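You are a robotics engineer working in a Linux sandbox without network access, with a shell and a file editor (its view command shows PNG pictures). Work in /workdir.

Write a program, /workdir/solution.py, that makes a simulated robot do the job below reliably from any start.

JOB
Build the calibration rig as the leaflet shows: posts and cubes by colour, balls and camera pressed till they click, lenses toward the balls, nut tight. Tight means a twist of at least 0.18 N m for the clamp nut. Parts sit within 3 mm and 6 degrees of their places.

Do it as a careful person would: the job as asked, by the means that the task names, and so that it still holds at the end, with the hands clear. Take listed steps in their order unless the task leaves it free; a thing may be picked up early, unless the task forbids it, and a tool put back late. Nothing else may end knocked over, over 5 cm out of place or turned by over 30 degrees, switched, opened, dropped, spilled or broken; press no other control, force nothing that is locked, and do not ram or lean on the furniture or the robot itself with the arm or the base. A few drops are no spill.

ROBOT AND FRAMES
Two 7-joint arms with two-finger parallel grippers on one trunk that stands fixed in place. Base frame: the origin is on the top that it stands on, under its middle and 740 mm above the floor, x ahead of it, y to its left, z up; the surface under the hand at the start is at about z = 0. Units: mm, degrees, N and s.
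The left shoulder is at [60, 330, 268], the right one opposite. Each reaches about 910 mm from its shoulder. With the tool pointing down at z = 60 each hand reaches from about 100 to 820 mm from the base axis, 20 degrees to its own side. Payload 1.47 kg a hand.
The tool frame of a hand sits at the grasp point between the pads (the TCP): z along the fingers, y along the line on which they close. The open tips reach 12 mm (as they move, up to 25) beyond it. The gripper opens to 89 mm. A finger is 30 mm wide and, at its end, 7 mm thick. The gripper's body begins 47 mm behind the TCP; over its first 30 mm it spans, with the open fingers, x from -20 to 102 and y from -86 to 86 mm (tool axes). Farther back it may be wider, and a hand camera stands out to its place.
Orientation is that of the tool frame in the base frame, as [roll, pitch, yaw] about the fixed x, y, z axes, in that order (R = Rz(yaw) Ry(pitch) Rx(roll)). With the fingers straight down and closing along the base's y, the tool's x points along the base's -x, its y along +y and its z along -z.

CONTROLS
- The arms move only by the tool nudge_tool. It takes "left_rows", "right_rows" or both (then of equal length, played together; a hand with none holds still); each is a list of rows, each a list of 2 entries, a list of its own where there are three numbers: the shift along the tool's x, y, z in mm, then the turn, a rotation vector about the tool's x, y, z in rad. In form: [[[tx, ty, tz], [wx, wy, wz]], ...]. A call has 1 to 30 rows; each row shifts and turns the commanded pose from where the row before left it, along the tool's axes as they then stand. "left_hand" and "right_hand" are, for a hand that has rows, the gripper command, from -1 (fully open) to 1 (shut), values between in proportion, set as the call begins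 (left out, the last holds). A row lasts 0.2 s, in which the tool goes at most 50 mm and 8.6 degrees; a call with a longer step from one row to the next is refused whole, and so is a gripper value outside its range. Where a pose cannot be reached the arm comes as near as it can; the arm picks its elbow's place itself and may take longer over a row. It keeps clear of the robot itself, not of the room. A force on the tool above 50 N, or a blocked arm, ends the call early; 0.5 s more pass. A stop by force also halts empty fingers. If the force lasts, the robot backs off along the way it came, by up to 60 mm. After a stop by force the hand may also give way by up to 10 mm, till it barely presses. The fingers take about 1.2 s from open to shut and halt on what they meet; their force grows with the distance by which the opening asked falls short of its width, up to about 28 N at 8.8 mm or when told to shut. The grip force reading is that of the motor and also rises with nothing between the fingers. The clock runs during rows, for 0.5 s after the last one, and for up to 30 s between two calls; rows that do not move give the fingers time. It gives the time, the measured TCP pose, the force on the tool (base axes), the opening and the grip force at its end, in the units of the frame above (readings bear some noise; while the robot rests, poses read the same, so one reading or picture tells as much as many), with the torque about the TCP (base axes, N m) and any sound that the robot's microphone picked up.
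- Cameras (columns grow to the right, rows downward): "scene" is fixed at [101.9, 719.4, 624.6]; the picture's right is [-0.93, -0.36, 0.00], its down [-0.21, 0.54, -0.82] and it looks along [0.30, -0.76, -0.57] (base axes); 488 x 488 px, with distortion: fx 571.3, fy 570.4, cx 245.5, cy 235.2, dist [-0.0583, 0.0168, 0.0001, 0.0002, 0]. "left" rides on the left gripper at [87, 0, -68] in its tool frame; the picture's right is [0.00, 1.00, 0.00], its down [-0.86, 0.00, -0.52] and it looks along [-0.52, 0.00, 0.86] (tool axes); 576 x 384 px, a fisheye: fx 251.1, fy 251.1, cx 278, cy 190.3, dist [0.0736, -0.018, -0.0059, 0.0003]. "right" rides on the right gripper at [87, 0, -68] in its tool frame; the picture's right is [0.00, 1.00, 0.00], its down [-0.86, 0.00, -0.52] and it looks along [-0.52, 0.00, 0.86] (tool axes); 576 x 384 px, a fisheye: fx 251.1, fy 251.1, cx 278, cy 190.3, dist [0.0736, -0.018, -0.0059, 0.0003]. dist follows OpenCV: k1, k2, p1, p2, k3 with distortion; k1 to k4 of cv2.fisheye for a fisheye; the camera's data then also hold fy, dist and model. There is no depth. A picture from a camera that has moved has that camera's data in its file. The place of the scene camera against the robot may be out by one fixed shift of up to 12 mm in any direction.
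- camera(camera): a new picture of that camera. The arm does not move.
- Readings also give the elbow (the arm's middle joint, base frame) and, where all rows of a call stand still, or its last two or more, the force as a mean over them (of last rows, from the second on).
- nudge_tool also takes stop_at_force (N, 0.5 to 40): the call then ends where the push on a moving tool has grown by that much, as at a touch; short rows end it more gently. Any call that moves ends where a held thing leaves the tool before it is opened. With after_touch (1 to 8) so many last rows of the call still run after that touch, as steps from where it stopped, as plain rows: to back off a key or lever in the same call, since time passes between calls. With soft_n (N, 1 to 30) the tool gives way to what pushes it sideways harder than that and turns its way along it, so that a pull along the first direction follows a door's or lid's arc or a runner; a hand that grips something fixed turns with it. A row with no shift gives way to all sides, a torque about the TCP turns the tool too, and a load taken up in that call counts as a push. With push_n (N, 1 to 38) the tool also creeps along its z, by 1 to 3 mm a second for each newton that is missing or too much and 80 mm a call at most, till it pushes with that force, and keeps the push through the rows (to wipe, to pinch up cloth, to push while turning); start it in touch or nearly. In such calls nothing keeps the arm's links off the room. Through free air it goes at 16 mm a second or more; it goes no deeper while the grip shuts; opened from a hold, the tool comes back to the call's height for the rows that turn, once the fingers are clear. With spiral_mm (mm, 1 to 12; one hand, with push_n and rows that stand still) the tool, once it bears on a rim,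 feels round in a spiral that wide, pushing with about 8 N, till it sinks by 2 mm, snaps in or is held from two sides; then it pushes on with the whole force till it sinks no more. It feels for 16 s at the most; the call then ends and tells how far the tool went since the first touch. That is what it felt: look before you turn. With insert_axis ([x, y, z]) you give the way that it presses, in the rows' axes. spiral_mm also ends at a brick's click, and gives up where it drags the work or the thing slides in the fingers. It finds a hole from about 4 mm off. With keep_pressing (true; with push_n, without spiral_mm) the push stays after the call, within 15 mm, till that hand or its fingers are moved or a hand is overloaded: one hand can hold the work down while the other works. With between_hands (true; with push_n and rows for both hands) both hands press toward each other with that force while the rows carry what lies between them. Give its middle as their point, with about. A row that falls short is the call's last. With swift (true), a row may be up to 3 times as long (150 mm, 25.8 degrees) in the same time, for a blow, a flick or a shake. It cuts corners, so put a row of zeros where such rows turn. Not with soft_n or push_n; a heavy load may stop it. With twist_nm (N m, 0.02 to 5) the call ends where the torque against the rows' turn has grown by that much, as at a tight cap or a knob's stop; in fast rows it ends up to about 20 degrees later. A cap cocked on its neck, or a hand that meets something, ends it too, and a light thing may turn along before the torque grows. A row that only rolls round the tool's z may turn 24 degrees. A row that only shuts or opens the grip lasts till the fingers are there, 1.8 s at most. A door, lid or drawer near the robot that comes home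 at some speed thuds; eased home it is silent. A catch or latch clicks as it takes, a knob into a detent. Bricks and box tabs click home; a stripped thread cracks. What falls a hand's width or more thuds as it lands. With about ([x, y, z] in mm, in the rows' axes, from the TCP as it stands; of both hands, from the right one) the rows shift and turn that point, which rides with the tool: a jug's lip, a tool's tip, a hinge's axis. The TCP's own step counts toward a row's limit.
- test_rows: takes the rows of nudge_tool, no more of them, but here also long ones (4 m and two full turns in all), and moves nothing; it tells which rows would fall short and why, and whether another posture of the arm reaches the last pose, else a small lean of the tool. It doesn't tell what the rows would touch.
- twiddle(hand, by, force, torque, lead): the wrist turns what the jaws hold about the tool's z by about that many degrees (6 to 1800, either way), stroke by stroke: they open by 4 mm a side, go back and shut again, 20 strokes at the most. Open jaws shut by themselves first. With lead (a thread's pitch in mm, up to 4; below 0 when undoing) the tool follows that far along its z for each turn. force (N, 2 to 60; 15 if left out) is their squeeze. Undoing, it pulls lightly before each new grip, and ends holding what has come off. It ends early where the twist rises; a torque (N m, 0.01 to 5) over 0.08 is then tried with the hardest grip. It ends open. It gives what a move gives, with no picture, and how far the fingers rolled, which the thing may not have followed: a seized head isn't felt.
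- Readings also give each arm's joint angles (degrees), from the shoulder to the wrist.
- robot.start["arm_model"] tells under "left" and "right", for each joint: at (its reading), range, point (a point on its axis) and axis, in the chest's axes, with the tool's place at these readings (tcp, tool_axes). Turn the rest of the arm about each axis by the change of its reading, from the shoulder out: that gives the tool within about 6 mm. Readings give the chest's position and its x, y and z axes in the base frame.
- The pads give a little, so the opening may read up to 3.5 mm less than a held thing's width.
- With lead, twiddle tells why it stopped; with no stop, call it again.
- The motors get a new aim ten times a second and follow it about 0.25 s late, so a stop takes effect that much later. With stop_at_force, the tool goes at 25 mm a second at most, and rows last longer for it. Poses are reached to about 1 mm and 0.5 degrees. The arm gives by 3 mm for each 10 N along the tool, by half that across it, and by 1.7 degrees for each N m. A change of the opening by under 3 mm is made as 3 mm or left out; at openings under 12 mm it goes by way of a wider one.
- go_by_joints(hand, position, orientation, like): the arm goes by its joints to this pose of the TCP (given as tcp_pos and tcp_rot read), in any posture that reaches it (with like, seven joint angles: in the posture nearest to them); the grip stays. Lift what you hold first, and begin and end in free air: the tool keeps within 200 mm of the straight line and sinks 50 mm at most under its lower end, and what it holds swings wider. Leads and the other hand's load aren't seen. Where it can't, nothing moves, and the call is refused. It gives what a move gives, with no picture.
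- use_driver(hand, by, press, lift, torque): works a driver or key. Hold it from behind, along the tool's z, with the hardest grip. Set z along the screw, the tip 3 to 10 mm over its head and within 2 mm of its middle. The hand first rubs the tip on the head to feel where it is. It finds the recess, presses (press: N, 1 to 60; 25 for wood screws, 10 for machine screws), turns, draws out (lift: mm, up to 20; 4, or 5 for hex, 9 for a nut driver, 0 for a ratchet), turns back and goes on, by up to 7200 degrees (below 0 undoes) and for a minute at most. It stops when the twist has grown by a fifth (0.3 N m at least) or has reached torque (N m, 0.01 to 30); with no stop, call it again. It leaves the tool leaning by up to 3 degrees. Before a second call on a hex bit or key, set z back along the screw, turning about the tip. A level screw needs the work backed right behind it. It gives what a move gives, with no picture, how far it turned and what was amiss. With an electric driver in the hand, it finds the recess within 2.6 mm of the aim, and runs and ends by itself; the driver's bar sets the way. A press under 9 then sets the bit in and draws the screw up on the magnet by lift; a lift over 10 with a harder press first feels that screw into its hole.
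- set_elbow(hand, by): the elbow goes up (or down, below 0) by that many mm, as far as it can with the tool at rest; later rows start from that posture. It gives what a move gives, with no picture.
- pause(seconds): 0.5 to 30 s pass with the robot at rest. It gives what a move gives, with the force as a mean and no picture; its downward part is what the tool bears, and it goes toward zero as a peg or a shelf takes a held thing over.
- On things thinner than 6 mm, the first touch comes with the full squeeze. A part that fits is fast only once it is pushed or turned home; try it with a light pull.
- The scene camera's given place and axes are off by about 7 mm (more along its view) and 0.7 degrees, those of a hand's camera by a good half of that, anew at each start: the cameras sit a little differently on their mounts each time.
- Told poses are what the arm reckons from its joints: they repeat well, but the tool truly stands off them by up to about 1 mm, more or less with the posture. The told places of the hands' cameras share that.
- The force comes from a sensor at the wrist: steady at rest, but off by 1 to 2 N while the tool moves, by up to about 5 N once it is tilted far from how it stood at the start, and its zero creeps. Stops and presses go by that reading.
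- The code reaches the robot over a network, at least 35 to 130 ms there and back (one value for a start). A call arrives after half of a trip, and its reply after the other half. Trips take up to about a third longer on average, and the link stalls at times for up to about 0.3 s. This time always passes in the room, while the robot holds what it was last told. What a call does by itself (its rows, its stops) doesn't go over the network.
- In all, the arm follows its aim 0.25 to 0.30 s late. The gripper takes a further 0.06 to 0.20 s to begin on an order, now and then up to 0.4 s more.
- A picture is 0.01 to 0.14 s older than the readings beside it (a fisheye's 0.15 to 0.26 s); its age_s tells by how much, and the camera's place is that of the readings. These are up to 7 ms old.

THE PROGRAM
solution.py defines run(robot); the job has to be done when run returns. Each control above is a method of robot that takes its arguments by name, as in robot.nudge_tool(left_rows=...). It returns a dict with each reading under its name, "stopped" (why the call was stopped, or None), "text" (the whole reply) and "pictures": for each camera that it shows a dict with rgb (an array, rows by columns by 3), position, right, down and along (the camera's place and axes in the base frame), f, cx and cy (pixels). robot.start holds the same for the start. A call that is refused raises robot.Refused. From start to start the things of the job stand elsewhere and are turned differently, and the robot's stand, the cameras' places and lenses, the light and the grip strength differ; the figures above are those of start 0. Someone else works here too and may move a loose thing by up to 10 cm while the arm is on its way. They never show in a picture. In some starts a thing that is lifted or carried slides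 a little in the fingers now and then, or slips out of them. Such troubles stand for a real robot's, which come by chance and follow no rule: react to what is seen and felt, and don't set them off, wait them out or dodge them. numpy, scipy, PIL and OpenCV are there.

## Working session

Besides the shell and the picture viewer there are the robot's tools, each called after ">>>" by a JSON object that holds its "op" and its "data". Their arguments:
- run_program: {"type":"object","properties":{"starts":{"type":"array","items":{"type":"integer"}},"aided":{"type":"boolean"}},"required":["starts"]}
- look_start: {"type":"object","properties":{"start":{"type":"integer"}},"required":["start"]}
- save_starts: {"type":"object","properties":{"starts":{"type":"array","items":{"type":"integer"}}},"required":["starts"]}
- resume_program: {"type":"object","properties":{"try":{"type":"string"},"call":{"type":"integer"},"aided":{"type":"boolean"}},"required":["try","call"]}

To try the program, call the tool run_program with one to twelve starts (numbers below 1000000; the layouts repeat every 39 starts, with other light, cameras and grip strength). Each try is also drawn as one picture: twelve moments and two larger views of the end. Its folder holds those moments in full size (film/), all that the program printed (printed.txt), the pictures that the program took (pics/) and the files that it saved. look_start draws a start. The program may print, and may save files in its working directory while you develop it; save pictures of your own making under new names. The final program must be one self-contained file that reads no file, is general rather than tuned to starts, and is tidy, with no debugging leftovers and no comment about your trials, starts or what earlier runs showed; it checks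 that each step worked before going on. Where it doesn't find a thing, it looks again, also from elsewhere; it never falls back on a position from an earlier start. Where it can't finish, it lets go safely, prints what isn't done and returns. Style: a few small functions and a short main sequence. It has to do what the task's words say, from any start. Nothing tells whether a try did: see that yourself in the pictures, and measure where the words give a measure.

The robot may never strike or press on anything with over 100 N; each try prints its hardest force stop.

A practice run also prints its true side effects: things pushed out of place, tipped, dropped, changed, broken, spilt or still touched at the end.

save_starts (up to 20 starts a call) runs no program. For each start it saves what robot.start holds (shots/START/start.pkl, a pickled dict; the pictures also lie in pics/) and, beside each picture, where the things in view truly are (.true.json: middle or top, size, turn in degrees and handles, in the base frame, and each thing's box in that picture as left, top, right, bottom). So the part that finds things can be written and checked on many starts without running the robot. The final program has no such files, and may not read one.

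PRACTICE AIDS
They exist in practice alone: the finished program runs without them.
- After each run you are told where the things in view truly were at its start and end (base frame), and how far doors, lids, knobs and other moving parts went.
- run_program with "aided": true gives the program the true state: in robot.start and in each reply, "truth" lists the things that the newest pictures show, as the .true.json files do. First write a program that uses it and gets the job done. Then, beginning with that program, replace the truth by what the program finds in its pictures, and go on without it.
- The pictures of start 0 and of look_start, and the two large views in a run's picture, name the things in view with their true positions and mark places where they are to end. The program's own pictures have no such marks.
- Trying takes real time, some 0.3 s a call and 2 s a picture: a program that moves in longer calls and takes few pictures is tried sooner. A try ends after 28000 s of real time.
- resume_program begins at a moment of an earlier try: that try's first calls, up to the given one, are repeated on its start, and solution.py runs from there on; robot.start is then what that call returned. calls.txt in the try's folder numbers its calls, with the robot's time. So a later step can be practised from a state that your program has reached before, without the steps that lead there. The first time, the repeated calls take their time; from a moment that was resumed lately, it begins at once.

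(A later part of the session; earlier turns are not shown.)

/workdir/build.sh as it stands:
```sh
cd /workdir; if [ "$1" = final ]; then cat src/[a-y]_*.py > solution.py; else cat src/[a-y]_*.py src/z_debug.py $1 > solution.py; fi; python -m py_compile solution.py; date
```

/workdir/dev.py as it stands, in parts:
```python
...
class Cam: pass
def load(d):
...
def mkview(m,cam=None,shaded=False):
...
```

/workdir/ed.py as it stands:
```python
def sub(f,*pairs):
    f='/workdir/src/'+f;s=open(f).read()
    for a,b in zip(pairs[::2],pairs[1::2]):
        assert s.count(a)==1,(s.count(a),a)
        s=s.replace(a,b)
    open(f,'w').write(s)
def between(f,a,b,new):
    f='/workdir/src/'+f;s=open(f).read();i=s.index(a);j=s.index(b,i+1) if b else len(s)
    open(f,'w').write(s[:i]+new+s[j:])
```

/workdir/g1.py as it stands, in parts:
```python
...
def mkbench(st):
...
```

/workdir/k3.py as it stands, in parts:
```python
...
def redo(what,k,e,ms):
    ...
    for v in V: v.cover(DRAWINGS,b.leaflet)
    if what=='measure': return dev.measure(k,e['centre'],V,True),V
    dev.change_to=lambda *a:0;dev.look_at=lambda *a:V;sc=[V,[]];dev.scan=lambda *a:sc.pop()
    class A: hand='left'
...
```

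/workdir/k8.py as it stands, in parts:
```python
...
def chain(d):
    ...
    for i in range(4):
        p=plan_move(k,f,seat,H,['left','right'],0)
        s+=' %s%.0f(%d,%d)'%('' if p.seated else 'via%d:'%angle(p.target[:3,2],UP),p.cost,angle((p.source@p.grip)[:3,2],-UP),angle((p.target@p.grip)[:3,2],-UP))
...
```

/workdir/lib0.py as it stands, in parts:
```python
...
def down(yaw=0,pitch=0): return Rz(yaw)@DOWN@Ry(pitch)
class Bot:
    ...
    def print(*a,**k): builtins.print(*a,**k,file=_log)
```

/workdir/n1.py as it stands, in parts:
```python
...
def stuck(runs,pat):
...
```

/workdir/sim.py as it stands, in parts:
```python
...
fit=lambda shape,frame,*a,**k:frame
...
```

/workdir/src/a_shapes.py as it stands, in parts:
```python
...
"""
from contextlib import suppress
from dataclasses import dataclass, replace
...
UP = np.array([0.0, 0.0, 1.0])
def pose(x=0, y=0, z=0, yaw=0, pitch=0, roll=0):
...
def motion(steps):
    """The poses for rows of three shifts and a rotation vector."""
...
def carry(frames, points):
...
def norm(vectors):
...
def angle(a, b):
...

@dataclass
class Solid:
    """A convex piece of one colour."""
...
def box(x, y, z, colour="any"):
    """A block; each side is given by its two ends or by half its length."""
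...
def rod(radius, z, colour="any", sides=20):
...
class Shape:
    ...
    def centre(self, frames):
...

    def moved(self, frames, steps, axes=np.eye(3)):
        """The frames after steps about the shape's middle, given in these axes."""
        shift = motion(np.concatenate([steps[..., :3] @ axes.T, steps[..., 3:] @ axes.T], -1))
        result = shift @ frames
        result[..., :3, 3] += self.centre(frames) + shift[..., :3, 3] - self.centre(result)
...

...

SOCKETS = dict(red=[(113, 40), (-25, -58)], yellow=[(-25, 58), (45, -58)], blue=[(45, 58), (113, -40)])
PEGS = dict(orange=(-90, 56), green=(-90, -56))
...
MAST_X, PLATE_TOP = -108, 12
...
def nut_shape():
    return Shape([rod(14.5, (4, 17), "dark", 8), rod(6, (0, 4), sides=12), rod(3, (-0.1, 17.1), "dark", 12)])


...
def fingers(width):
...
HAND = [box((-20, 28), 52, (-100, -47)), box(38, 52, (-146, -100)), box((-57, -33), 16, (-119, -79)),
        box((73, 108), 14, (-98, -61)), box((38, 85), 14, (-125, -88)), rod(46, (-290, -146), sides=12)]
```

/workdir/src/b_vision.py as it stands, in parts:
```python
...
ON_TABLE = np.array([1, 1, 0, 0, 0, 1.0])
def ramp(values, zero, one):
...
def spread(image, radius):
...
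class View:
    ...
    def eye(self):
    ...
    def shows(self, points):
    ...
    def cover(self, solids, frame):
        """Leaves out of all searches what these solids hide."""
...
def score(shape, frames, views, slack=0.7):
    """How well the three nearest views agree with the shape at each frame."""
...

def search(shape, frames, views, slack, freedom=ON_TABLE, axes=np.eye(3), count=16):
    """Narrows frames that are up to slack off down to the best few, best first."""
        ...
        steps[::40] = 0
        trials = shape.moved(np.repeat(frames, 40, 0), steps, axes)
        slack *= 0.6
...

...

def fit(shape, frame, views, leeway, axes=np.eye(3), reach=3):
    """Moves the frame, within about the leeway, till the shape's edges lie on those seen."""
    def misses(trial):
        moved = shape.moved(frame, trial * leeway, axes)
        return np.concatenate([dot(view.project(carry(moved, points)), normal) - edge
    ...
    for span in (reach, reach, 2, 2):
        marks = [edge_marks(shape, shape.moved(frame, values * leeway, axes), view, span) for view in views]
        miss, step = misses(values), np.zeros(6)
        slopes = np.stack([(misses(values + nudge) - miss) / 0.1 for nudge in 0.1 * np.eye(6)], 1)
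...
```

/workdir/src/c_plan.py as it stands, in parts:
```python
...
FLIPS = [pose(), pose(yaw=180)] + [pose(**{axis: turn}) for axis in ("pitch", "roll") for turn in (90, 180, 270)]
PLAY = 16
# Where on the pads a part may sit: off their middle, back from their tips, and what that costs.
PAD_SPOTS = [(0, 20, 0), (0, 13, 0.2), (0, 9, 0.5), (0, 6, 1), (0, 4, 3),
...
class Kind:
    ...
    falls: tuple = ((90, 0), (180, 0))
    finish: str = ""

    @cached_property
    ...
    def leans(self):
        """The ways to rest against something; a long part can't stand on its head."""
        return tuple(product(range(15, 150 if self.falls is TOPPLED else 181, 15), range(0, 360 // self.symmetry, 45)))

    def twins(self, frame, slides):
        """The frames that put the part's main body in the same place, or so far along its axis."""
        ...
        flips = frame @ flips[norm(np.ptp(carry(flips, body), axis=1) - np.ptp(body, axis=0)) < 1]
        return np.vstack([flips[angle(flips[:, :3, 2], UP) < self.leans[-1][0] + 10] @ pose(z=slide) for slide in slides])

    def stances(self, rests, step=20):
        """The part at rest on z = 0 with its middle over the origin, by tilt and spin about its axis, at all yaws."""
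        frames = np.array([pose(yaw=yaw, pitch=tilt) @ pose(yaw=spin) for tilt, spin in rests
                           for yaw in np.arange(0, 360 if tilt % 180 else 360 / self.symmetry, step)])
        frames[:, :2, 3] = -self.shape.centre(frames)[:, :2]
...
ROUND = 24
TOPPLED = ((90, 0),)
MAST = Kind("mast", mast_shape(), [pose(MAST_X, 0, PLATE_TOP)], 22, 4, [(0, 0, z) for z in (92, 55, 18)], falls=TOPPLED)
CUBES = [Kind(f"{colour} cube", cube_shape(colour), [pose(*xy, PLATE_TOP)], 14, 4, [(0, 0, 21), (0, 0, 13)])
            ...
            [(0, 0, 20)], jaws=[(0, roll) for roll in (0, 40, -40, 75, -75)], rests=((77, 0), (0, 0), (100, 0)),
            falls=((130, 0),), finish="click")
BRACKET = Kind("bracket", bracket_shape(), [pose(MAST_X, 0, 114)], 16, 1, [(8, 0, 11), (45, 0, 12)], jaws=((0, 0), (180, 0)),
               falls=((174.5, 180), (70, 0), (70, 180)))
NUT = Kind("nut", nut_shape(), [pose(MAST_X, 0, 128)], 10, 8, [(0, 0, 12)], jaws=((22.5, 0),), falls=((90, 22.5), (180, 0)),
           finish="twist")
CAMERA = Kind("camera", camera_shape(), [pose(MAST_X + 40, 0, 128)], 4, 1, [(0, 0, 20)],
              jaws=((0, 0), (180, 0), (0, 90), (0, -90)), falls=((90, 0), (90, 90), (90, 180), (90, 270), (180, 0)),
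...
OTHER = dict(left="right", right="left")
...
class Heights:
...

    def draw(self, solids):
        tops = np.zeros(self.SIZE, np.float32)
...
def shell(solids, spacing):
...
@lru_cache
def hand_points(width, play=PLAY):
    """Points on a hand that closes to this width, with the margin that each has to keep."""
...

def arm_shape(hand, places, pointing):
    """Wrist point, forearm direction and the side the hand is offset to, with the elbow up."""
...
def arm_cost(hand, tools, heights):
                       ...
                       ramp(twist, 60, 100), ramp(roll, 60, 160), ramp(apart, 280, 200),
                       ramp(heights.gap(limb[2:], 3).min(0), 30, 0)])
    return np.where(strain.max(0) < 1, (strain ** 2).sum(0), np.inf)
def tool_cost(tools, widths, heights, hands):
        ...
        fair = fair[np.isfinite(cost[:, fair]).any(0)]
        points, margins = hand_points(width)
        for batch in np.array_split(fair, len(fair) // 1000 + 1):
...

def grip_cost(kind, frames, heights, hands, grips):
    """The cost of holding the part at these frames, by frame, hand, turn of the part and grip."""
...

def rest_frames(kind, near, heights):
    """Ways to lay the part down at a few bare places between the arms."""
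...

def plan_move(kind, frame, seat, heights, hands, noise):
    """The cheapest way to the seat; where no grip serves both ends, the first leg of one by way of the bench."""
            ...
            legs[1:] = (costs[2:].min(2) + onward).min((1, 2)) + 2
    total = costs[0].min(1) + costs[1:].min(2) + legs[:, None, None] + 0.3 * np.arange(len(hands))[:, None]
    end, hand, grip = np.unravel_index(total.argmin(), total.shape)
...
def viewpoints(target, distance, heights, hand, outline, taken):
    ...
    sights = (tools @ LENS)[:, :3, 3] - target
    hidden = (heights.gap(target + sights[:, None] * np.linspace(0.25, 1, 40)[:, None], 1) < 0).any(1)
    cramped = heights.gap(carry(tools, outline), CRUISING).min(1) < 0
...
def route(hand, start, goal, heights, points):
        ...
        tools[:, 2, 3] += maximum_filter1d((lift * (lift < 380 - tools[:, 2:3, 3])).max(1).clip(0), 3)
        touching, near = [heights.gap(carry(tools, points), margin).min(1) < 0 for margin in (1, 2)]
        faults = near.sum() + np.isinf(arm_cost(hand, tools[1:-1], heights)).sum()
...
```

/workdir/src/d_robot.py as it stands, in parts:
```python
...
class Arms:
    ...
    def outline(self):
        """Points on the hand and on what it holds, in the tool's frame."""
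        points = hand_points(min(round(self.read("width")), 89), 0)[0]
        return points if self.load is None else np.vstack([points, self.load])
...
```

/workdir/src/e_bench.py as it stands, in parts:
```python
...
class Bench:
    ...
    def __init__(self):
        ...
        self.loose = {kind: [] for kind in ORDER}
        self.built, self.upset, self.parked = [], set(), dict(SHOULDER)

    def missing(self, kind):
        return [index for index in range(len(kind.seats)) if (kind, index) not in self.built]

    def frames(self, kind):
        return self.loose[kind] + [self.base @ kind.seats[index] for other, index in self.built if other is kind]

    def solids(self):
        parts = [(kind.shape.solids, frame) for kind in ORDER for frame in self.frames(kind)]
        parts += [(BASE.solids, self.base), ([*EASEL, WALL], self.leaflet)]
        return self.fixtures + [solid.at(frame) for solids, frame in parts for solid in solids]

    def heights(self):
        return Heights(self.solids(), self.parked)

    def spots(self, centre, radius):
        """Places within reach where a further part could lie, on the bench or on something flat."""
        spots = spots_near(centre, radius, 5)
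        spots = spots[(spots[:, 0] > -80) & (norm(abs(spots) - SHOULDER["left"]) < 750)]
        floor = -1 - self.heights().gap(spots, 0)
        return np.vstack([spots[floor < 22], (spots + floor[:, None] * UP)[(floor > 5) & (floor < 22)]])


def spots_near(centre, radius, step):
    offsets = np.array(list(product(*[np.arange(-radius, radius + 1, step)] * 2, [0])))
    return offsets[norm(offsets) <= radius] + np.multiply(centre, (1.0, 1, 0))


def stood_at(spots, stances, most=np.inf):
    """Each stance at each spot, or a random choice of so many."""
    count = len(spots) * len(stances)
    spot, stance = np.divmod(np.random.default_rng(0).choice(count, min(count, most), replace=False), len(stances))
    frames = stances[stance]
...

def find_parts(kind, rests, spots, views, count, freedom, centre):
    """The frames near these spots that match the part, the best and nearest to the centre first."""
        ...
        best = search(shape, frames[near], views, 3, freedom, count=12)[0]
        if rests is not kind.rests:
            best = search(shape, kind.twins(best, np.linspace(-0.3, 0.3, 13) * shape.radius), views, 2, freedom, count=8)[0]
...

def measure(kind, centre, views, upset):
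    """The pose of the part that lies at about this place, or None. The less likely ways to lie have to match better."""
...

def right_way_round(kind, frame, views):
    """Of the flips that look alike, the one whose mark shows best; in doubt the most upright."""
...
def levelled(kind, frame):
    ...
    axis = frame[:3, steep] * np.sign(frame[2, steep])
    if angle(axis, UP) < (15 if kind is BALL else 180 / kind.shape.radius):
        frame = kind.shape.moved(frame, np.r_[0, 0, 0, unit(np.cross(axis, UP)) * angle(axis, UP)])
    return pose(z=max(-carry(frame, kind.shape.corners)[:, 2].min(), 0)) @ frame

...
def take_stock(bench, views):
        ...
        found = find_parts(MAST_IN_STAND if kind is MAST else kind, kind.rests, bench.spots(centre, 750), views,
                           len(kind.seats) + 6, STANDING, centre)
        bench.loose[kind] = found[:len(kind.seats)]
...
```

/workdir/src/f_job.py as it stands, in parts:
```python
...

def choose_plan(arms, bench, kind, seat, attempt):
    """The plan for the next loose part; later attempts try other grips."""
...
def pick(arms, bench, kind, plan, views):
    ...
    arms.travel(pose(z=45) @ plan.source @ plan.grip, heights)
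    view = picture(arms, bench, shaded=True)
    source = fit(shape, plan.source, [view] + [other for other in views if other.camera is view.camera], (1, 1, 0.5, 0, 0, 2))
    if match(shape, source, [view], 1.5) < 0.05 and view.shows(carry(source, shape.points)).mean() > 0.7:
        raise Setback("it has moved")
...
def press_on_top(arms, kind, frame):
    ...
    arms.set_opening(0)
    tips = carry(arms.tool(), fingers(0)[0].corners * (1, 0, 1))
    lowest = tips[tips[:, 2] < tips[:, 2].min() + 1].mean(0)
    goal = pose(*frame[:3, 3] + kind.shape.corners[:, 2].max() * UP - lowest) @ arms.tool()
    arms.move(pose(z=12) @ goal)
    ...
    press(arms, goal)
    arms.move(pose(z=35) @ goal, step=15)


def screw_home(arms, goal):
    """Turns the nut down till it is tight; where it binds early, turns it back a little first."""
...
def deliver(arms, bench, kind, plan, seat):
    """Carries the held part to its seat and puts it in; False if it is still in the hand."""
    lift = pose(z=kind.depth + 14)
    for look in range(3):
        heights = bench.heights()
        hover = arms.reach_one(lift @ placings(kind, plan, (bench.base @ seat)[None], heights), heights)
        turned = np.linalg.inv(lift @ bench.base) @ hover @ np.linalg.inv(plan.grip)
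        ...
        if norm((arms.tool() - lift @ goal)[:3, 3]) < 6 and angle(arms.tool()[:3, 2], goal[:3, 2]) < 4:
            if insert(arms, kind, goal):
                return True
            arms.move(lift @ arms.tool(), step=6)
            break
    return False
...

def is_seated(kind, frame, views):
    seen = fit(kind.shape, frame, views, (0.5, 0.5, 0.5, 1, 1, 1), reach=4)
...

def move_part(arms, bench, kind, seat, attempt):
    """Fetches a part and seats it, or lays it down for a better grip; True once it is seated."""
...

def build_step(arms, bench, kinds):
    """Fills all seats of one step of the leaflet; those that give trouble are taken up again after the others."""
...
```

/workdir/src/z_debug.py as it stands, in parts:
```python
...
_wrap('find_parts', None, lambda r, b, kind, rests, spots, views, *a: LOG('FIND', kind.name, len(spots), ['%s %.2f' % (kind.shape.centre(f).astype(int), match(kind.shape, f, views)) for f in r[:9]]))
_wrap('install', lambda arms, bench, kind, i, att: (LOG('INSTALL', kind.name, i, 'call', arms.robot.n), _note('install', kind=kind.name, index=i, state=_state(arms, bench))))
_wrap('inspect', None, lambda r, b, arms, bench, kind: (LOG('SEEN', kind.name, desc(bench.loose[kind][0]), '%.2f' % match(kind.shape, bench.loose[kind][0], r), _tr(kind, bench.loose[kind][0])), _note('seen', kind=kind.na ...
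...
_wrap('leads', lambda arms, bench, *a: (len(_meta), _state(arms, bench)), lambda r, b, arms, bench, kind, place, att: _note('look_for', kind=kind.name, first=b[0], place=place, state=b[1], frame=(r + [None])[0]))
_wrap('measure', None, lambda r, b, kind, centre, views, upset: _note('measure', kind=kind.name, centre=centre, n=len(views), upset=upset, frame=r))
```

View /workdir/tmp/a.png

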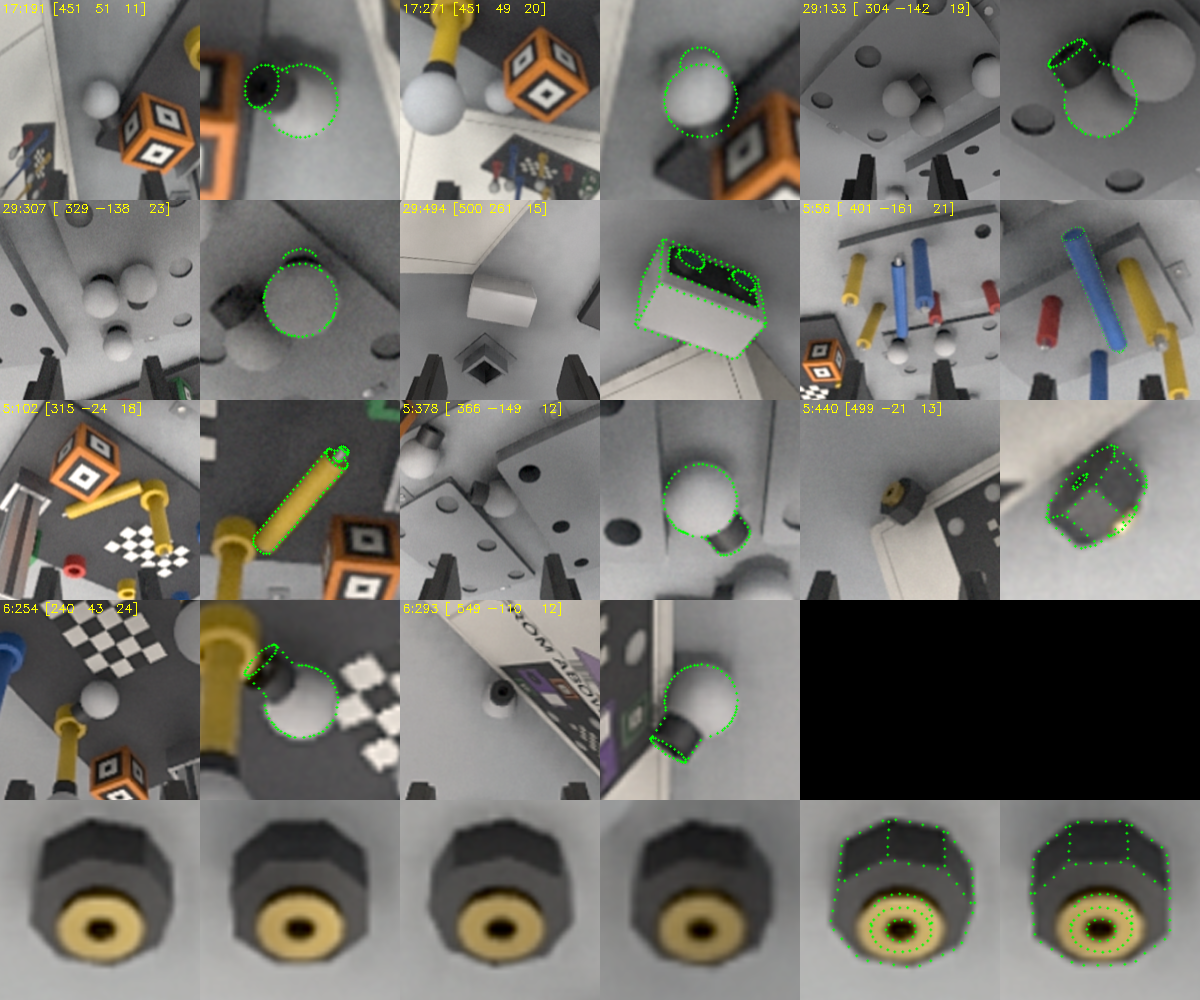

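```bash
cd /workdir && export OMP_NUM_THREADS=1; python - <<'E'
from ed import *
sub('a_shapes.py','rod(6, (0, 4), sides=12)','rod(8.7, (0, 4), "yellow")')
E
cat > n2.py <<'E'
from n1 import *
import dev
for d,e in stuck(sys.argv[1],'no grip'):
    k=K[e['kind']];b=mkbench(e['state']);f=b.loose[k].pop(0);b.parked=dict(left=np.array([135,753,290]),right=np.array([135,-753,290]));H=b.heights();hands=['left','right']
    n=lambda H:np.isfinite(grip_cost(k,f[None],H,hands,k.grips)).sum((0,2,3))
    a=n(H);ac=dev.arm_cost;dev.arm_cost=lambda h,t,_:np.zeros(len(t));a2=n(H);dev.arm_cost=ac
    seat=b.base@k.seats[b.missing(k)[-1]];p=plan_move(k,f,seat,H,hands,0)
    print(d[9:],e['pic'],k.name,'t%d'%angle(f[:3,2],UP),'in leaflet',np.int_(carry(np.linalg.inv(b.leaflet),[k.shape.centre(f)])[0]),'grips',a,'no arm',a2,'empty',n(Heights([],b.parked)),'seat',np.isfinite(grip_cost(k,seat[None],H,hands,k.grips)).sum((0,2,3)),'plan %.1f'%p.cost)
E
python n2.py '021*'
```

```text
start17 191 ball t114 in leaflet [-26  56  11] grips [0 0] no arm [0 0] empty [345 357] seat [1777 2684] plan inf
start17 271 ball t0 in leaflet [-28  54  20] grips [0 0] no arm [0 0] empty [1717 1666] seat [1701 2623] plan inf
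start29 494 camera t179 in leaflet [-29 209  15] grips [6 0] no arm [6 6] empty [78  0] seat [162 160] plan inf
start5 56 blue post t89 in leaflet [ -92 -322   21] grips [10 10] no arm [10 10] empty [453 459] seat [3591 3341] plan inf
start5 102 yellow post t90 in leaflet [-194 -196   18] grips [0 0] no arm [0 0] empty [479 142] seat [3597 3256] plan inf
start5 378 ball t96 in leaflet [-129 -314   12] grips [0 0] no arm [0 0] empty [1107  661] seat [1755 1743] plan inf
start5 440 nut t90 in leaflet [ -11 -171   13] grips [0 0] no arm [0 0] empty [98 98] seat [260 287] plan inf
start6 293 ball t137 in leaflet [-10 -61  12] grips [0 0] no arm [0 0] empty [397 752] seat [2643 2418] plan inf
```

```bash
cd /workdir && export OMP_NUM_THREADS=1; cp -r src src_bak021; cat > /tmp/e.py <<'E'
import sys;sys.path.insert(0,'/workdir')
from ed import *
between('c_plan.py','EASEL = ','    def draw(','''EASEL = [box((x, x + 4), 212, (0, 12 + 1.73 * x)) for x in range(0, 160, 4)]
WALL = box((165, 600), 1500, (0, 900))
BARE, SNUG, CLEAR, ROOMY, AMPLE, CRUISING = range(6)


class Heights:
    """The tops of all things on a grid, grown sideways and upward by a ladder of margins.

    It also holds where the hands wait, and the tool poses that have failed.
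    """
    CORNER, CELL, SIZE = np.array([-400, -950]), 2, (700, 950)
    MARGINS = [(0, 0), (2, 1), (6, 2), (18, 12), (50, 50)]

    def __init__(self, things, parked, failed):
        tops = self.draw(things + TRUNK + ARM_FEET)
        ladder = [spread(tops, side // self.CELL) + up for side, up in self.MARGINS]
        cruising = np.maximum(spread(self.draw(things), 26 // self.CELL) + 22, ladder[CLEAR] + 1).clip(60)
        self.tops, self.parked, self.failed = np.stack([*ladder, cruising]), parked, list(failed)

''')
between('c_plan.py','def hand_points','def arm_shape','''def hand_points(width, play):
    """Points on a hand that closes by so much to this width."""
    return np.vstack([shell(fingers(width) + fingers(min(width + play, 89)), 12), shell(HAND, 19)])


def leeway(tools, width, play, heights, margin):
    """How far the hand stays above all things, its tips with this margin and the rest with the next."""
    points = hand_points(width, play)
    return heights.gap(carry(tools, points), margin + (points[:, 2] < -20)).min(-1)


''')
between('c_plan.py','        points, margins = hand_points(width)','def grip_cost','''        for play, margin, price in ((PLAY, CLEAR, 0.6), (PLAY, SNUG, 50), (LEAST_PLAY, SNUG, 5), (LEAST_PLAY, BARE, np.inf)):
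            batches = np.array_split(tools[fair], len(fair) // 500 + 1)
            gaps = np.concatenate([leeway(batch, width, play, heights, margin) for batch in batches])
            cost[:, fair] += np.where(gaps < -300, np.inf, np.where(gaps < 0, price, 0))
            fair = fair[gaps < 0]
    for tool in heights.failed:
        cost += 15 * (norm((tools - tool)[:, :3, 3]) < 35) * ramp(abs(tools[:, :3, 1] @ tool[:3, 1]), 0.7, 1)
    return cost + (tilt / 40) ** 2 + tilt / 60 + slant ** 0.5 * ramp(slant, 0, 12)


''')
between('c_plan.py','def rest_frames','@dataclass\nclass Plan','''def rest_frames(kind, frame, heights):
    """Ways to lay the part down at a few bare places between the arms, and ways to hold it there just as it is."""
    spots = np.array(list(product(range(160, 520, 15), range(-330, 331, 15), [0])), float)
    ring, centre = rod(kind.shape.radius + 5, (13,)).corners, kind.shape.centre(frame)
    room = sum((heights.gap(spots[:, None] + ring * (k, k, 1), ROOMY) > 0).all(1) / 2 ** k for k in (0, 0.5, 1, 1.5, 2, 3))
    chosen = []
    for spot in spots[np.argsort(norm(spots - centre) - 300 * room)]:
        bare = (heights.gap(spot + np.vstack([ring, ring * (0.4, 0.4, 1)]), ROOMY) > 0).all()
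        if bare and all(norm(spot - other) > 130 for other in chosen):
            chosen.append(spot)
    stable = kind.stances(kind.rests[:2] if kind is BALL else kind.rests + kind.falls, 45)
    lowered = pose(*-centre[:2], 12 - lowest(kind.shape, frame)) @ frame
    return [np.reshape([pose(*spot) @ stance for spot in chosen[:3] for stance in stances], (-1, 4, 4))
            for stances in (stable, [pose(yaw=yaw) @ lowered for yaw in range(0, 360, 90)])]


''')
between('c_plan.py','def plan_move','    total = costs[0]','''def plan_move(kind, frame, seat, heights, hands):
    """The cheapest way to the seat; where no grip serves both ends, the first leg of one by way of the bench."""
    frames, grips = np.array([frame, seat]), kind.grips
    costs = grip_cost(kind, frames, heights, hands, grips)
    if kind.finish == "twist":
        costs[1][..., ~coaxial(grips[0])] = np.inf
    legs = np.zeros(1)
    if not (costs.min(2).sum(0) < 7).any():
        stable, loose = rest_frames(kind, frame, heights)
        frames = np.concatenate([frames, stable, loose])
        costs = np.concatenate([costs, grip_cost(kind, frames[2:], heights, hands, grips)])
        legs = np.array([0] + [100.0] * (len(frames) - 2))
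        for _ in range(4):
            onward = (costs[1:].min(2) + legs[:, None, None]).min(0)
            legs[1:][:len(stable)] = (costs[2:][:len(stable)].min(2) + onward).min((1, 2)) + 2
''')
sub('c_plan.py','heights.gap(limb[2:], 3)','heights.gap(limb[2:], AMPLE)','40)[:, None], 1) < 0','40)[:, None], CLEAR) < 0','for margin in (1, 2)]','for margin in (CLEAR, ROOMY)]',
'PLAY = 16\n','PLAY, LEAST_PLAY = 16, 7\n','[(0, 0, 12)], jaws=((22.5, 0),), falls=((90, 22.5), (180, 0)),\n           finish','[(0, 0, 12), (0, 0, 6)], jaws=((22.5, 0), (0, 90)),\n           falls=((90, 22.5), (180, 0)), finish',
'4, 1, [(0, 0, 20)],','4, 1, [(0, 0, 20), (0, 0, 12)],',
'''        """The ways to rest against something; a long part can't stand on its head."""
        return tuple(product(range(15, 150 if self.falls is TOPPLED else 181, 15), range(0, 360 // self.symmetry, 45)))''',
'''        """The ways to rest against something."""
        return tuple(product(self.tilts, range(0, 360 // self.symmetry, 45)))''','self.leans[-1][0] + 10','self.tilts[-1] + 10','    finish: str = ""\n','    tilts: range = range(15, 181, 15)\n    finish: str = ""\n',
'TOPPLED = ((90, 0),)','SLENDER = dict(falls=((90, 0),), tilts=range(15, 136, 15))','18)], falls=TOPPLED','18)], **SLENDER','8)], falls=TOPPLED','8)], **SLENDER','falls=((130, 0),), finish','falls=((130, 0),), tilts=range(90, 181, 15), finish')
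sub('a_shapes.py','SOCKETS = dict','''def lowest(shape, frame):
    return carry(frame, shape.corners)[:, 2].min()


SOCKETS = dict''')
sub('d_robot.py','89), 0)[0]','89), 0)')
between('e_bench.py','    def heights(self)','def spots_near','''    def heights(self):
        return Heights(self.solids(), self.parked, self.failed)

    def without_next(self, kind):
        """The heights round the next loose part of this kind."""
        frame = self.loose[kind].pop(0)
        heights = self.heights()
        self.loose[kind].insert(0, frame)
        return heights

    def spots(self, centre, radius):
        """Places within reach where a further part could lie, on the bench or on something else."""
        spots = spots_near(centre, radius, 5)
        spots = spots[(spots[:, 0] > -80) & (norm(abs(spots) - SHOULDER["left"]) < 750)]
        floor = -self.heights().gap(spots, BARE)
        raised = (floor > 0) & (floor < 140) & (carry(np.linalg.inv(self.leaflet), spots)[:, 0] * (floor > 20) <= 0)
        return np.vstack([spots[floor < 20], (spots + floor[:, None] * UP)[raised]])


''')
between('e_bench.py','def measure(','def right_way','''def measure(kind, centre, views, heights=None):
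    """The pose of the part that lies at about this place, or None; with the heights round it, it may have fallen there.

    The less likely ways to lie, and those that rest on nothing, have to match better.
    """
    shape, radius, floors = kind.shape, 8, np.array([0, 3])
    ways = [([rest], STANDING, 0) for rest in kind.rests] + [(kind.rests, LEANING, 0.04)]
    if heights:
        radius, tops = 10 + shape.radius / 3, -heights.gap(spots_near(centre, shape.radius, 4), BARE).round()
        floors = np.union1d(floors, tops[abs(tops - centre[2] + shape.radius / 2) < shape.radius / 2 + 5])
        ways += [(kind.rests + kind.falls, STANDING, 0.02), (kind.leans, LEANING, 0.06)]
    spots = np.vstack([spots_near(centre, radius, 4) + z * UP for z in floors])
    best, merit = None, -np.inf
    for rests, freedom, doubt in ways:
        for frame in find_parts(kind, rests, spots, views, 1, freedom, centre):
            frame = fit(shape, frame, views, FINE)
            frame = right_way_round(kind, frame, views) if kind.fallen(rests) and kind is not BALL else frame
            agreement, afloat = match(shape, frame, views), 0.1 * ramp(abs(floors - lowest(shape, frame)).min(), 1, 5)
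            if agreement > max(merit + doubt + afloat, SURE):
                best, merit = levelled(kind, frame), agreement - doubt - afloat
    return best


''')
sub('c_plan.py','    def twins(','''    def fallen(self, rests):
        return not set(rests) <= set(self.rests)

    def twins(''')
sub('e_bench.py','if rests is not kind.rests:','if kind.fallen(rests):','self.built, self.upset, self.parked = [], set(), dict(SHOULDER)','self.built, self.failed, self.upset, self.parked = [], [], set(), dict(SHOULDER)',
'measure(kind, centre, views, upset)','measure(kind, centre, views, upset and bench.without_next(kind))','(15 if kind is BALL','(40 if kind is BALL','max(-carry(frame, kind.shape.corners)[:, 2].min(), 0)','max(-lowest(kind.shape, frame), 0)')
between('f_job.py','def choose_plan','    view = picture(arms, bench, shaded=True)\n    source','''def choose_plan(arms, bench, kind, seat):
    return plan_move(kind, bench.loose[kind][0], bench.base @ seat, bench.without_next(kind), [arms.hand, OTHER[arms.hand]])


def pick(arms, bench, kind, plan, views):
    """Takes the part after a last look from just above it."""
    shape, grasp = kind.shape, plan.source @ plan.grip
    opening = plan.width + (PLAY if leeway(grasp, plan.width, PLAY, bench.without_next(kind), SNUG) >= 0 else LEAST_PLAY)
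    change_to(arms, bench, plan.hand)
    arms.set_opening(opening)
    arms.travel(pose(z=45) @ grasp, bench.heights())
''')
sub('f_job.py','mean() > 0.7:','mean() > 0.7 and not bench.failed:',
'''    tips = carry(arms.tool(), fingers(0)[0].corners * (1, 0, 1))
    lowest = tips[tips[:, 2] < tips[:, 2].min() + 1].mean(0)''','''    tips = carry(arms.tool(), fingers(0)[0].corners * (1, 0, 1))
    tip = tips[tips[:, 2] < tips[:, 2].min() + 1].mean(0)''','* UP - lowest)','* UP - tip)',
'''    arms.move(pose(z=35) @ goal, step=15)
''','''    arms.move(pose(z=35) @ goal, step=15)
    if not arms.clicked:
        raise Lost("it didn't click", frame[:3, 3])
''','''    """Carries the held part to its seat and puts it in; False if it is still in the hand."""''','''    """Carries the held part to its seat and puts it in; False if it is to be laid down and gripped anew."""''',
'''            if insert(arms, kind, goal):
''','''            if insert(arms, kind, goal) and (arms.clicked or kind.finish != "click" or bench.misses):
''','''            arms.move(lift @ arms.tool(), step=6)
''','''            bench.misses += 1
            arms.move(lift @ arms.tool(), step=6)
''')
between('f_job.py','    heights = bench.heights()\n    choices','def is_seated','''    heights, part = bench.heights(), np.linalg.inv(plan.grip)
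    choices = [plan.target[None]] * (not plan.seated) + rest_frames(kind, arms.tool() @ part, heights) + [plan.source[None]]
    with suppress(Setback):
        arms.reach_one(pose(z=30) @ np.concatenate([placings(kind, plan, frames, heights) for frames in choices]), heights)
    arms.move(pose(z=-2 - lowest(kind.shape, arms.tool() @ part)) @ arms.tool(), step=2.5, stop_at_force=3)
    bench.loose[kind].insert(0, levelled(kind, arms.tool() @ part))
    bench.upset.add(kind)
    arms.let_go(plan.width + PLAY)


''')
between('f_job.py','def move_part','def build_step','''def put_in(arms, bench, kind, plan, seat):
    """Seats the held part and returns True, or lays it down."""
    try:
        if plan.seated and deliver(arms, bench, kind, plan, seat):
            arms.let_go(plan.width + PLAY)
            if kind.finish == "click" and not arms.clicked:
                press_on_top(arms, kind, bench.base @ seat)
            confirm(arms, bench, kind, seat)
            return True
    finally:
        if arms.load is not None:
            lay_down(arms, bench, kind, plan)


def move_part(arms, bench, kind, seat):
    """Fetches a part and seats it, or lays it down for a better grip; True once it is seated."""
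    plan = choose_plan(arms, bench, kind, seat)
    change_to(arms, bench, plan.hand if np.isfinite(plan.cost) else nearer_hand(plan.source[:3, 3]))
    views = inspect(arms, bench, kind)
    plan = choose_plan(arms, bench, kind, seat)
    if not np.isfinite(plan.cost):
        bench.loose[kind].append(bench.loose[kind].pop(0))
        raise Setback("no grip reaches it")
    with bench.trying(plan.source @ plan.grip):
        pick(arms, bench, kind, plan, views)
    with bench.trying(plan.target @ plan.grip):
        return put_in(arms, bench, kind, plan, seat)


def install(arms, bench, kind, index, attempts):
    """Tries to fill one seat, anew after each setback. A part that gave trouble in an earlier round is looked for afresh."""
    lost_at = bench.loose[kind].pop(0)[:3, 3] if attempts[0] and bench.loose[kind] else None
    for attempt in attempts:
        place, lost_at = lost_at, None
        try:
            if place is not None or not bench.loose[kind]:
                look_for(arms, bench, kind, place, attempt)
            if bench.loose[kind] and move_part(arms, bench, kind, kind.seats[index]):
                return bench.mark_built(kind, index)
        except Lost as lost:
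            print(f"{kind.name}: {lost}")
            lost_at = lost.place
        except Setback as setback:
            print(f"{kind.name}: {setback}")
    bench.loose[kind] = bench.loose[kind][1:] + bench.loose[kind][:1]


''')
sub('e_bench.py','''self.built, self.failed, self.upset, self.parked = [], [], set(), dict(SHOULDER)
''','''self.built, self.upset, self.parked = [], set(), dict(SHOULDER)
        self.failed, self.misses = [], 0

    def mark_built(self, kind, index):
        self.built.append((kind, index))
        self.failed, self.misses = [], 0

    @contextmanager
    def trying(self, tool):
        """Notes the tool pose as one to avoid if there is a setback."""
        try:
            yield
        except Setback:
            self.failed.append(tool)
            raise
''')
sub('a_shapes.py','import suppress','import contextmanager, suppress')
sub('z_debug.py',"lambda r, b, kind, centre, views, upset: _note('measure', kind=kind.name, centre=centre, n=len(views), upset=upset,","lambda r, b, kind, centre, views, upset: _note('measure', kind=kind.name, centre=centre, n=len(views), upset=bool(upset), state=_state(_G['arms'], _G['bench']),",
"(LOG('INSTALL',","(_G.update(bench=bench), LOG('INSTALL',")
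E
python /tmp/e.py; sed -i 's/,H,hands,0)/,H,hands)/; s/Heights(\[\],b.parked)/Heights([],b.parked,[])/' n2.py; sed -i "s/\['left','right'\],0)/['left','right'])/" k8.py
python - <<'E'
s=open('k3.py').read()
s=s.replace("    if what=='measure': return dev.measure(k,e['centre'],V,True),V","    if what=='measure':\n        b.loose[k]=[x for x in b.loose[k] if norm(k.shape.centre(x)-e['centre'])>20];return dev.measure(k,e['centre'],V,b.heights()),V")
open('k3.py','w').write(s)
E
time python n2.py '021*'; grep -n 'plan_move\|hand_points\|Heights(\|rest_frames\|choose_plan' sim.py | cut -c1-160
```

```text
start17 191 ball t114 in leaflet [-26  56  11] grips [0 0] no arm [0 0] empty [425 430] seat [1792 2701] plan inf
start17 271 ball t0 in leaflet [-28  54  20] grips [11  0] no arm [11 11] empty [1717 1666] seat [1710 2636] plan 2.9
start29 494 camera t179 in leaflet [-29 209  15] grips [59  0] no arm [66 66] empty [243   0] seat [236 232] plan 24.6
start5 56 blue post t89 in leaflet [ -92 -322   21] grips [28 28] no arm [28 28] empty [453 459] seat [3658 3360] plan 71.0
start5 102 yellow post t90 in leaflet [-194 -196   18] grips [3 0] no arm [3 3] empty [479 142] seat [3708 3347] plan 72.8
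start5 378 ball t96 in leaflet [-129 -314   12] grips [5 4] no arm [5 5] empty [1377  793] seat [1772 1760] plan 162.6
start5 440 nut t90 in leaflet [ -11 -171   13] grips [1 1] no arm [1 1] empty [1040 1142] seat [442 462] plan 163.0
start6 293 ball t137 in leaflet [-10 -61  12] grips [2 2] no arm [2 2] empty [416 796] seat [2659 2438] plan 74.8
real	0m41.847s
user	0m41.339s
sys	0m0.468s
```

```bash
cd /workdir && export OMP_NUM_THREADS=1; python k9.py '021*'; time python k3.py measure ball
```

```text
021_17 23s MISS ball [[468, -366, 19], [508, -327, 19]] [ball 0.06/0.00]
021_2 23s MISS ball [[328, -190, 19]] [ball 0.26/0.18]
021_29 22s MISS ball [[328, -88, 19], [328, -140, 19]] [ball 0.13/0.14]
021_35 21s MISS ball [[278, -392, 19]] [ball 0.11/0.09]
021_5 24s [ball 0.26/0.22]
021_6 24s MISS ball [[328, -240, 19]] [ball 0.23/0.30] [camera 0.19/0.25]
ball measure 37/199 bad, 4s each; good scores [0.16 0.37 0.43 0.57] 
   17:212* GHOST 0.49; 17:216* GHOST 0.46; 17:253* t124 d2 t106 0.49; 17:271* t114 d6 t0 0.15; 17:275* t114 NONE -1.00; 17:282* t114 NONE -1.00; 17:318* t114 NONE -1.00; 17:337* t0 NONE -1.00; 2:189* GHOST 0.50; 2:197* GHOST 0.50; 2:201* GHOST 0.50; 29:430* GHOST 0.48; 29:434* GHOST 0.49; 35:238* GHOST 0.45; 5:216* t76 NONE -1.00; 5:242* t76 NONE -1.00; 5:249* t76 NONE -1.00; 5:362* GHOST 0.44; 5:374* GHOST 0.45; 5:378* GHOST 0.42; 5:382* GHOST 0.42; 5:386* GHOST 0.50; 5:390* GHOST 0.48; 5:397* GHOST 0.41; 5:401* GHOST 0.46; 5:405* GHOST 0.51; 5:409* GHOST 0.50; 6:132* GHOST 0.48; 6:136* GHOST 0.48; 6:250* t98 d6 t0 0.47; 6:254* t98 d6 t0 0.45; 6:259* t98 d1 t80 0.49; 6:264* t98 d1 t79 0.49; 6:269* t98 d6 t0 0.48; 6:277* t98 d0 t83 0.37; 6:281* t98 d1 t79 0.48; 6:289* t140 d3 t180 -0.10
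real	5m55.632s
user	11m35.690s
sys	0m6.154s
```

```bash
cd /workdir && export OMP_NUM_THREADS=1; cat > /tmp/t.py <<'E'
import sys;sys.path.insert(0,'/workdir')
from k3 import *
R=[]
for s,xy in (('17',(468,-366)),('17',(508,-327)),('2',(328,-190)),('29',(328,-88)),('35',(278,-392)),('6',(328,-240))):
    d='runs/021_start'+s;e=pickle.load(open(d+'/ev.pkl','rb'))[0];st=e['state'];M=[m for m in load(d)[:e['pic']+1] if 'get_bearings' not in m['who']];cams={}
    for h,(g,mo) in st['cams'].items(): cams[h]=Cam();cams[h].grey,cams[h].mount=g,mo
    V=[mkview(m,cams[m['hand']]) for m in M]
    for v in V: v.cover(DRAWINGS,st['leaflet'])
    f=pose(*xy,3);sh=BALL.shape;c=sh.centre(f);W=sorted(V,key=lambda v:-(v.shows(c)+.2)/norm(c-v.eye())**2)[:3];g=search(sh,f[None],V,2,STANDING)[0]
    print(s,'true %.2f best %.2f coarse %.2f'%(match(sh,f,V),match(sh,g,V),match(sh,pose(*xy),V,3)),(g-f)[:3,3],'promising',len(promising(sh,spots_near(c,5,5),V)),[(int(norm(c-v.eye())),round(float(match(sh,g,[v])),2)) for v in W])
    R.append(np.hstack([cv2.resize(draw(v,[],100/r,(c,r),True),(200,200)) for v in W for r in [40*251/norm(v.eye()-c)]]))
cv2.imwrite('tmp/a.png',np.vstack([np.hstack(R[i:i+2]) for i in (0,2,4)]))
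E
python /tmp/t.py
```

```text
17 true 0.36 best 0.51 coarse 0.45 [ 1.84 -0.52  0.11] promising 5 [(332, 0.65), (428, 0.61), (438, 0.27)]
17 true 0.20 best 0.33 coarse 0.22 [ 0.05 -0.35  1.89] promising 5 [(352, 0.65), (438, 0.02), (438, 0.2)]
2 true 0.47 best 0.49 coarse 0.49 [ 0.2  -0.46  1.51] promising 5 [(314, 0.67), (370, 0.19), (375, 0.6)]
29 true 0.39 best 0.45 coarse 0.32 [-0.49 -0.31  0.64] promising 5 [(286, 0.42), (287, 0.53), (296, 0.41)]
35 true 0.48 best 0.57 coarse 0.50 [ 0.74 -0.9  -0.13] promising 5 [(326, 0.63), (363, 0.56), (454, 0.57)]
6 true 0.51 best 0.54 coarse 0.47 [-0.66 -0.05  0.72] promising 5 [(329, 0.66), (362, 0.6), (390, 0.35)]
```

View /workdir/tmp/a.png

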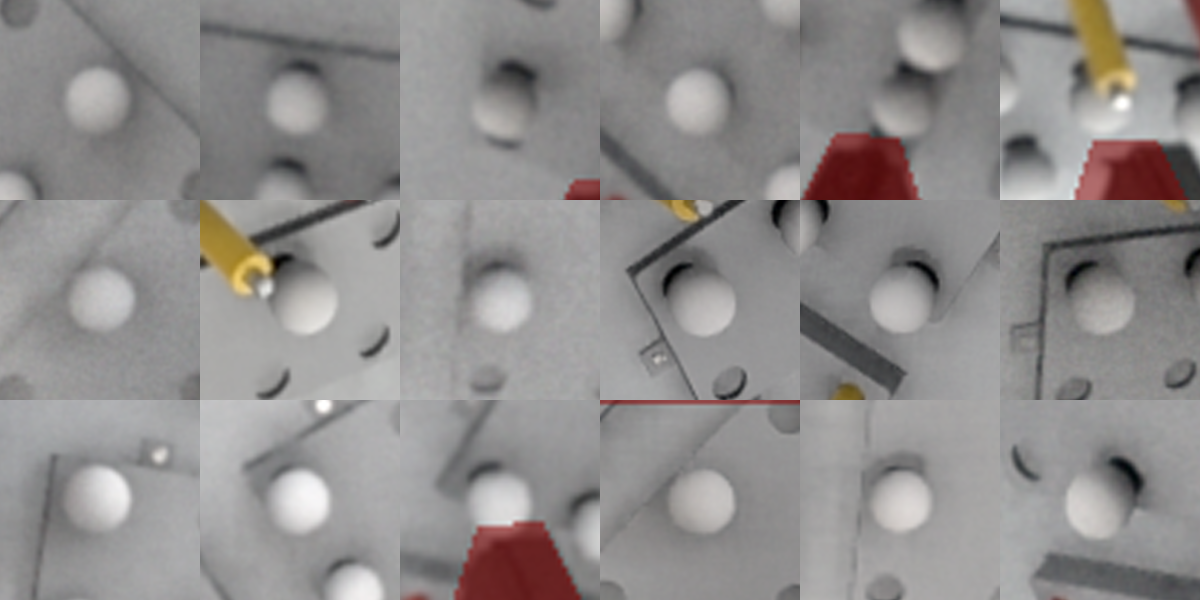

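```bash
cd /workdir && export OMP_NUM_THREADS=1; cat > /tmp/e.py <<'E'
import sys;sys.path.insert(0,'/workdir')
from ed import *
between('e_bench.py','def find_parts(','def right_way','''def best_frame(kind, rests, spots, views, freedom, effort):
    """The frame near these spots, all close together, that matches the part best."""
    best = search(kind.shape, stood_at(spots, kind.stances(rests), effort), views, 3, freedom)[0]
    if kind.fallen(rests):
        best = search(kind.shape, kind.twins(best, np.linspace(-0.3, 0.3, 13) * kind.shape.radius), views, 2, freedom, 8)[0]
    return best


def find_parts(kind, rests, spots, views, count, freedom, centre):
    """The frames near these spots that match the part, the best and nearest to the centre first."""
    shape, spots, found = kind.shape, promising(kind.shape, spots, views), []
    frames = stood_at(spots, kind.stances(rests), 120000)
    peaks = shape.centre(frames[np.argsort(-score(shape, frames, views, 3))])
    while len(found) < count and len(peaks):
        found.append(best_frame(kind, rests, spots[norm((spots - peaks[0])[:, :2]) < 14], views, freedom, 4000))
        peaks = peaks[(norm(peaks - peaks[0]) > 18) & (norm(peaks - shape.centre(found[-1])) > 18)]
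    found = [frame for frame in found if match(shape, frame, views, 2) > LIKELY]
    found.sort(key=lambda frame: (norm(frame[:3, 3] - centre) / 1500) ** 2 - match(shape, frame, views))
    return [frame for k, frame in enumerate(found) if all(norm(shape.centre(frame - other)) > 20 for other in found[:k])]


def floors_near(centre, radius, heights):
    """The levels on which a part of this size may rest; off the base's plate also the bench and the holders' holes."""
    tops = -heights.gap(spots_near(centre, radius, 4), BARE).round()
    bare = [PLATE_TOP] if tops.min() == PLATE_TOP else [0, 3]
    return np.union1d(bare, tops[(tops > centre[2] - radius - 5) & (tops < centre[2] + 5)])


def measure(kind, centre, views, heights=None):
    """The pose of the part that lies at about this place, or None; with the heights round it, it may have fallen there.

    The less likely ways to lie, and those that rest on nothing, have to match better.
    """
    shape, radius, floors = kind.shape, 8, np.array([0, 3])
    ways = [([rest], STANDING, 0) for rest in kind.rests] + [(kind.rests, LEANING, 0.04)]
    if heights:
        radius, floors = 10 + shape.radius / 3, floors_near(centre, shape.radius, heights)
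        ways += [(kind.rests + kind.falls, STANDING, 0.02), (kind.leans, LEANING, 0.06)]
    spots = np.vstack([spots_near(centre, radius, 4) + z * UP for z in floors])
    best, merit = None, -np.inf
    for rests, freedom, doubt in ways:
        frame = fit(shape, best_frame(kind, rests, spots, views, freedom, 30000), views, FINE)
        frame = right_way_round(kind, frame, views) if kind.fallen(rests) else frame
        agreement, afloat = match(shape, frame, views), 0.1 * ramp(abs(floors - lowest(shape, frame)).min(), 1, 5)
        if agreement > max(merit + doubt + afloat, SURE):
            best, merit = levelled(kind, frame), agreement - doubt - afloat
    return best


''')
sub('c_plan.py','''    def fallen(self, rests):
        return not set(rests) <= set(self.rests)''','''    def fallen(self, rests):
        """Whether the part may be the wrong way round if it lies in one of these ways."""
        return self is not BALL and not set(rests) <= set(self.rests)''','def stances(self, rests, step=20):','def stances(self, rests, step=None):','''at all yaws."""
''','''at all yaws."""
        step = step or min(20, 600 / self.shape.radius)
''')
sub('b_vision.py','freedom=ON_TABLE, axes=np.eye(3), count=16','freedom=ON_TABLE, count=16','40, 0), steps, axes)','40, 0), steps)','leeway, axes=np.eye(3), reach','leeway, reach','trial * leeway, axes)','trial * leeway)','values * leeway, axes), view','values * leeway), view','values * leeway, axes)\n','values * leeway)\n')
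between('a_shapes.py','    def moved(','        result = shift','''    def moved(self, frames, steps):
        """The frames after steps about the shape's middle."""
        shift = motion(steps)
''')
sub('e_bench.py','len(kind.seats) + 6','2 * len(kind.seats) + 10')
sub('c_plan.py','def leeway(','def headroom(','[leeway(batch','[headroom(batch');sub('f_job.py','if leeway(grasp','if headroom(grasp')
E
python /tmp/e.py; python k9.py '021*'; python k3.py measure nut | cut -c1-900;  python k3.py look nut | cut -c1-700
```

```text
021_17 32s MISS ball [[508, -327, 19]] [ball 0.20/0.14]
021_2 31s
021_29 29s
021_35 29s
021_5 30s
021_6 30s MISS ball [[328, -240, 19]] [ball 0.26/0.32]
nut measure 38/79 bad, 2s each; good scores [0. 0. 0. 0.] 
   17:399* GHOST 0.63; 17:403* GHOST 0.64; 17:420* GHOST 0.19; 17:486* GHOST 0.20; 17:539* GHOST 0.28; 2:244* GHOST 0.66; 2:248* GHOST 0.66; 2:256* GHOST 0.73; 2:280* GHOST 0.75; 2:298* GHOST 0.73; 2:320* GHOST 0.75; 2:328* GHOST 0.26; 2:346* GHOST 0.74; 2:364* GHOST 0.74; 2:372* GHOST 0.27; 29:473* GHOST 0.67; 29:477* GHOST 0.65; 35:451* GHOST 0.63; 35:455* GHOST 0.61; 35:463* GHOST 0.65; 5:436* GHOST 0.52; 5:440* GHOST 0.54; 5:444* GHOST 0.54; 5:448* GHOST 0.56; 5:452* GHOST 0.56; 5:459* GHOST 0.53; 5:463* GHOST 0.55; 5:467* GHOST 0.54; 5:471* GHOST 0.51; 6:312* GHOST 0.74; 6:316* GHOST 0.27; 6:334* GHOST 0.74; 6:350* GHOST 0.75; 6:376* GHOST 0.73; 6:380* GHOST 0.29; 6:394* GHOST 0.73; 6:419* GHOST 0.72; 6:437* GHOST 0.72
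nut look_for 27/27 bad, 12s each; good scores [0. 0. 0. 0.] 
   17:395 GHOST 0.52; 17:408 GHOST 0.31; 17:427* GHOST 0.47; 17:444* GHOST 0.40; 17:463* GHOST 0.48; 17:482* GHOST 0.57; 17:493 GHOST 0.42; 17:512* GHOST 0.35; 17:531* GHOST 0.58; 2:240 GHOST 0.64; 2:252 GHOST 0.68; 2:272* GHOST 0.65; 2:294* GHOST 0.72; 2:316* GHOST 0.68; 2:338* GHOST 0.72; 2:360* GHOST 0.69; 29:469 GHOST 0.63; 35:447 GHOST 0.58; 5:432 GHOST 0.33; 5:455 GHOST 0.52; 6:308 GHOST 0.61; 6:330* GHOST 0.65; 6:346* GHOST 0.69; 6:368* GHOST 0.63; 6:390* GHOST 0.65; 6:411* GHOST 0.64; 6:433* GHOST 0.64
```

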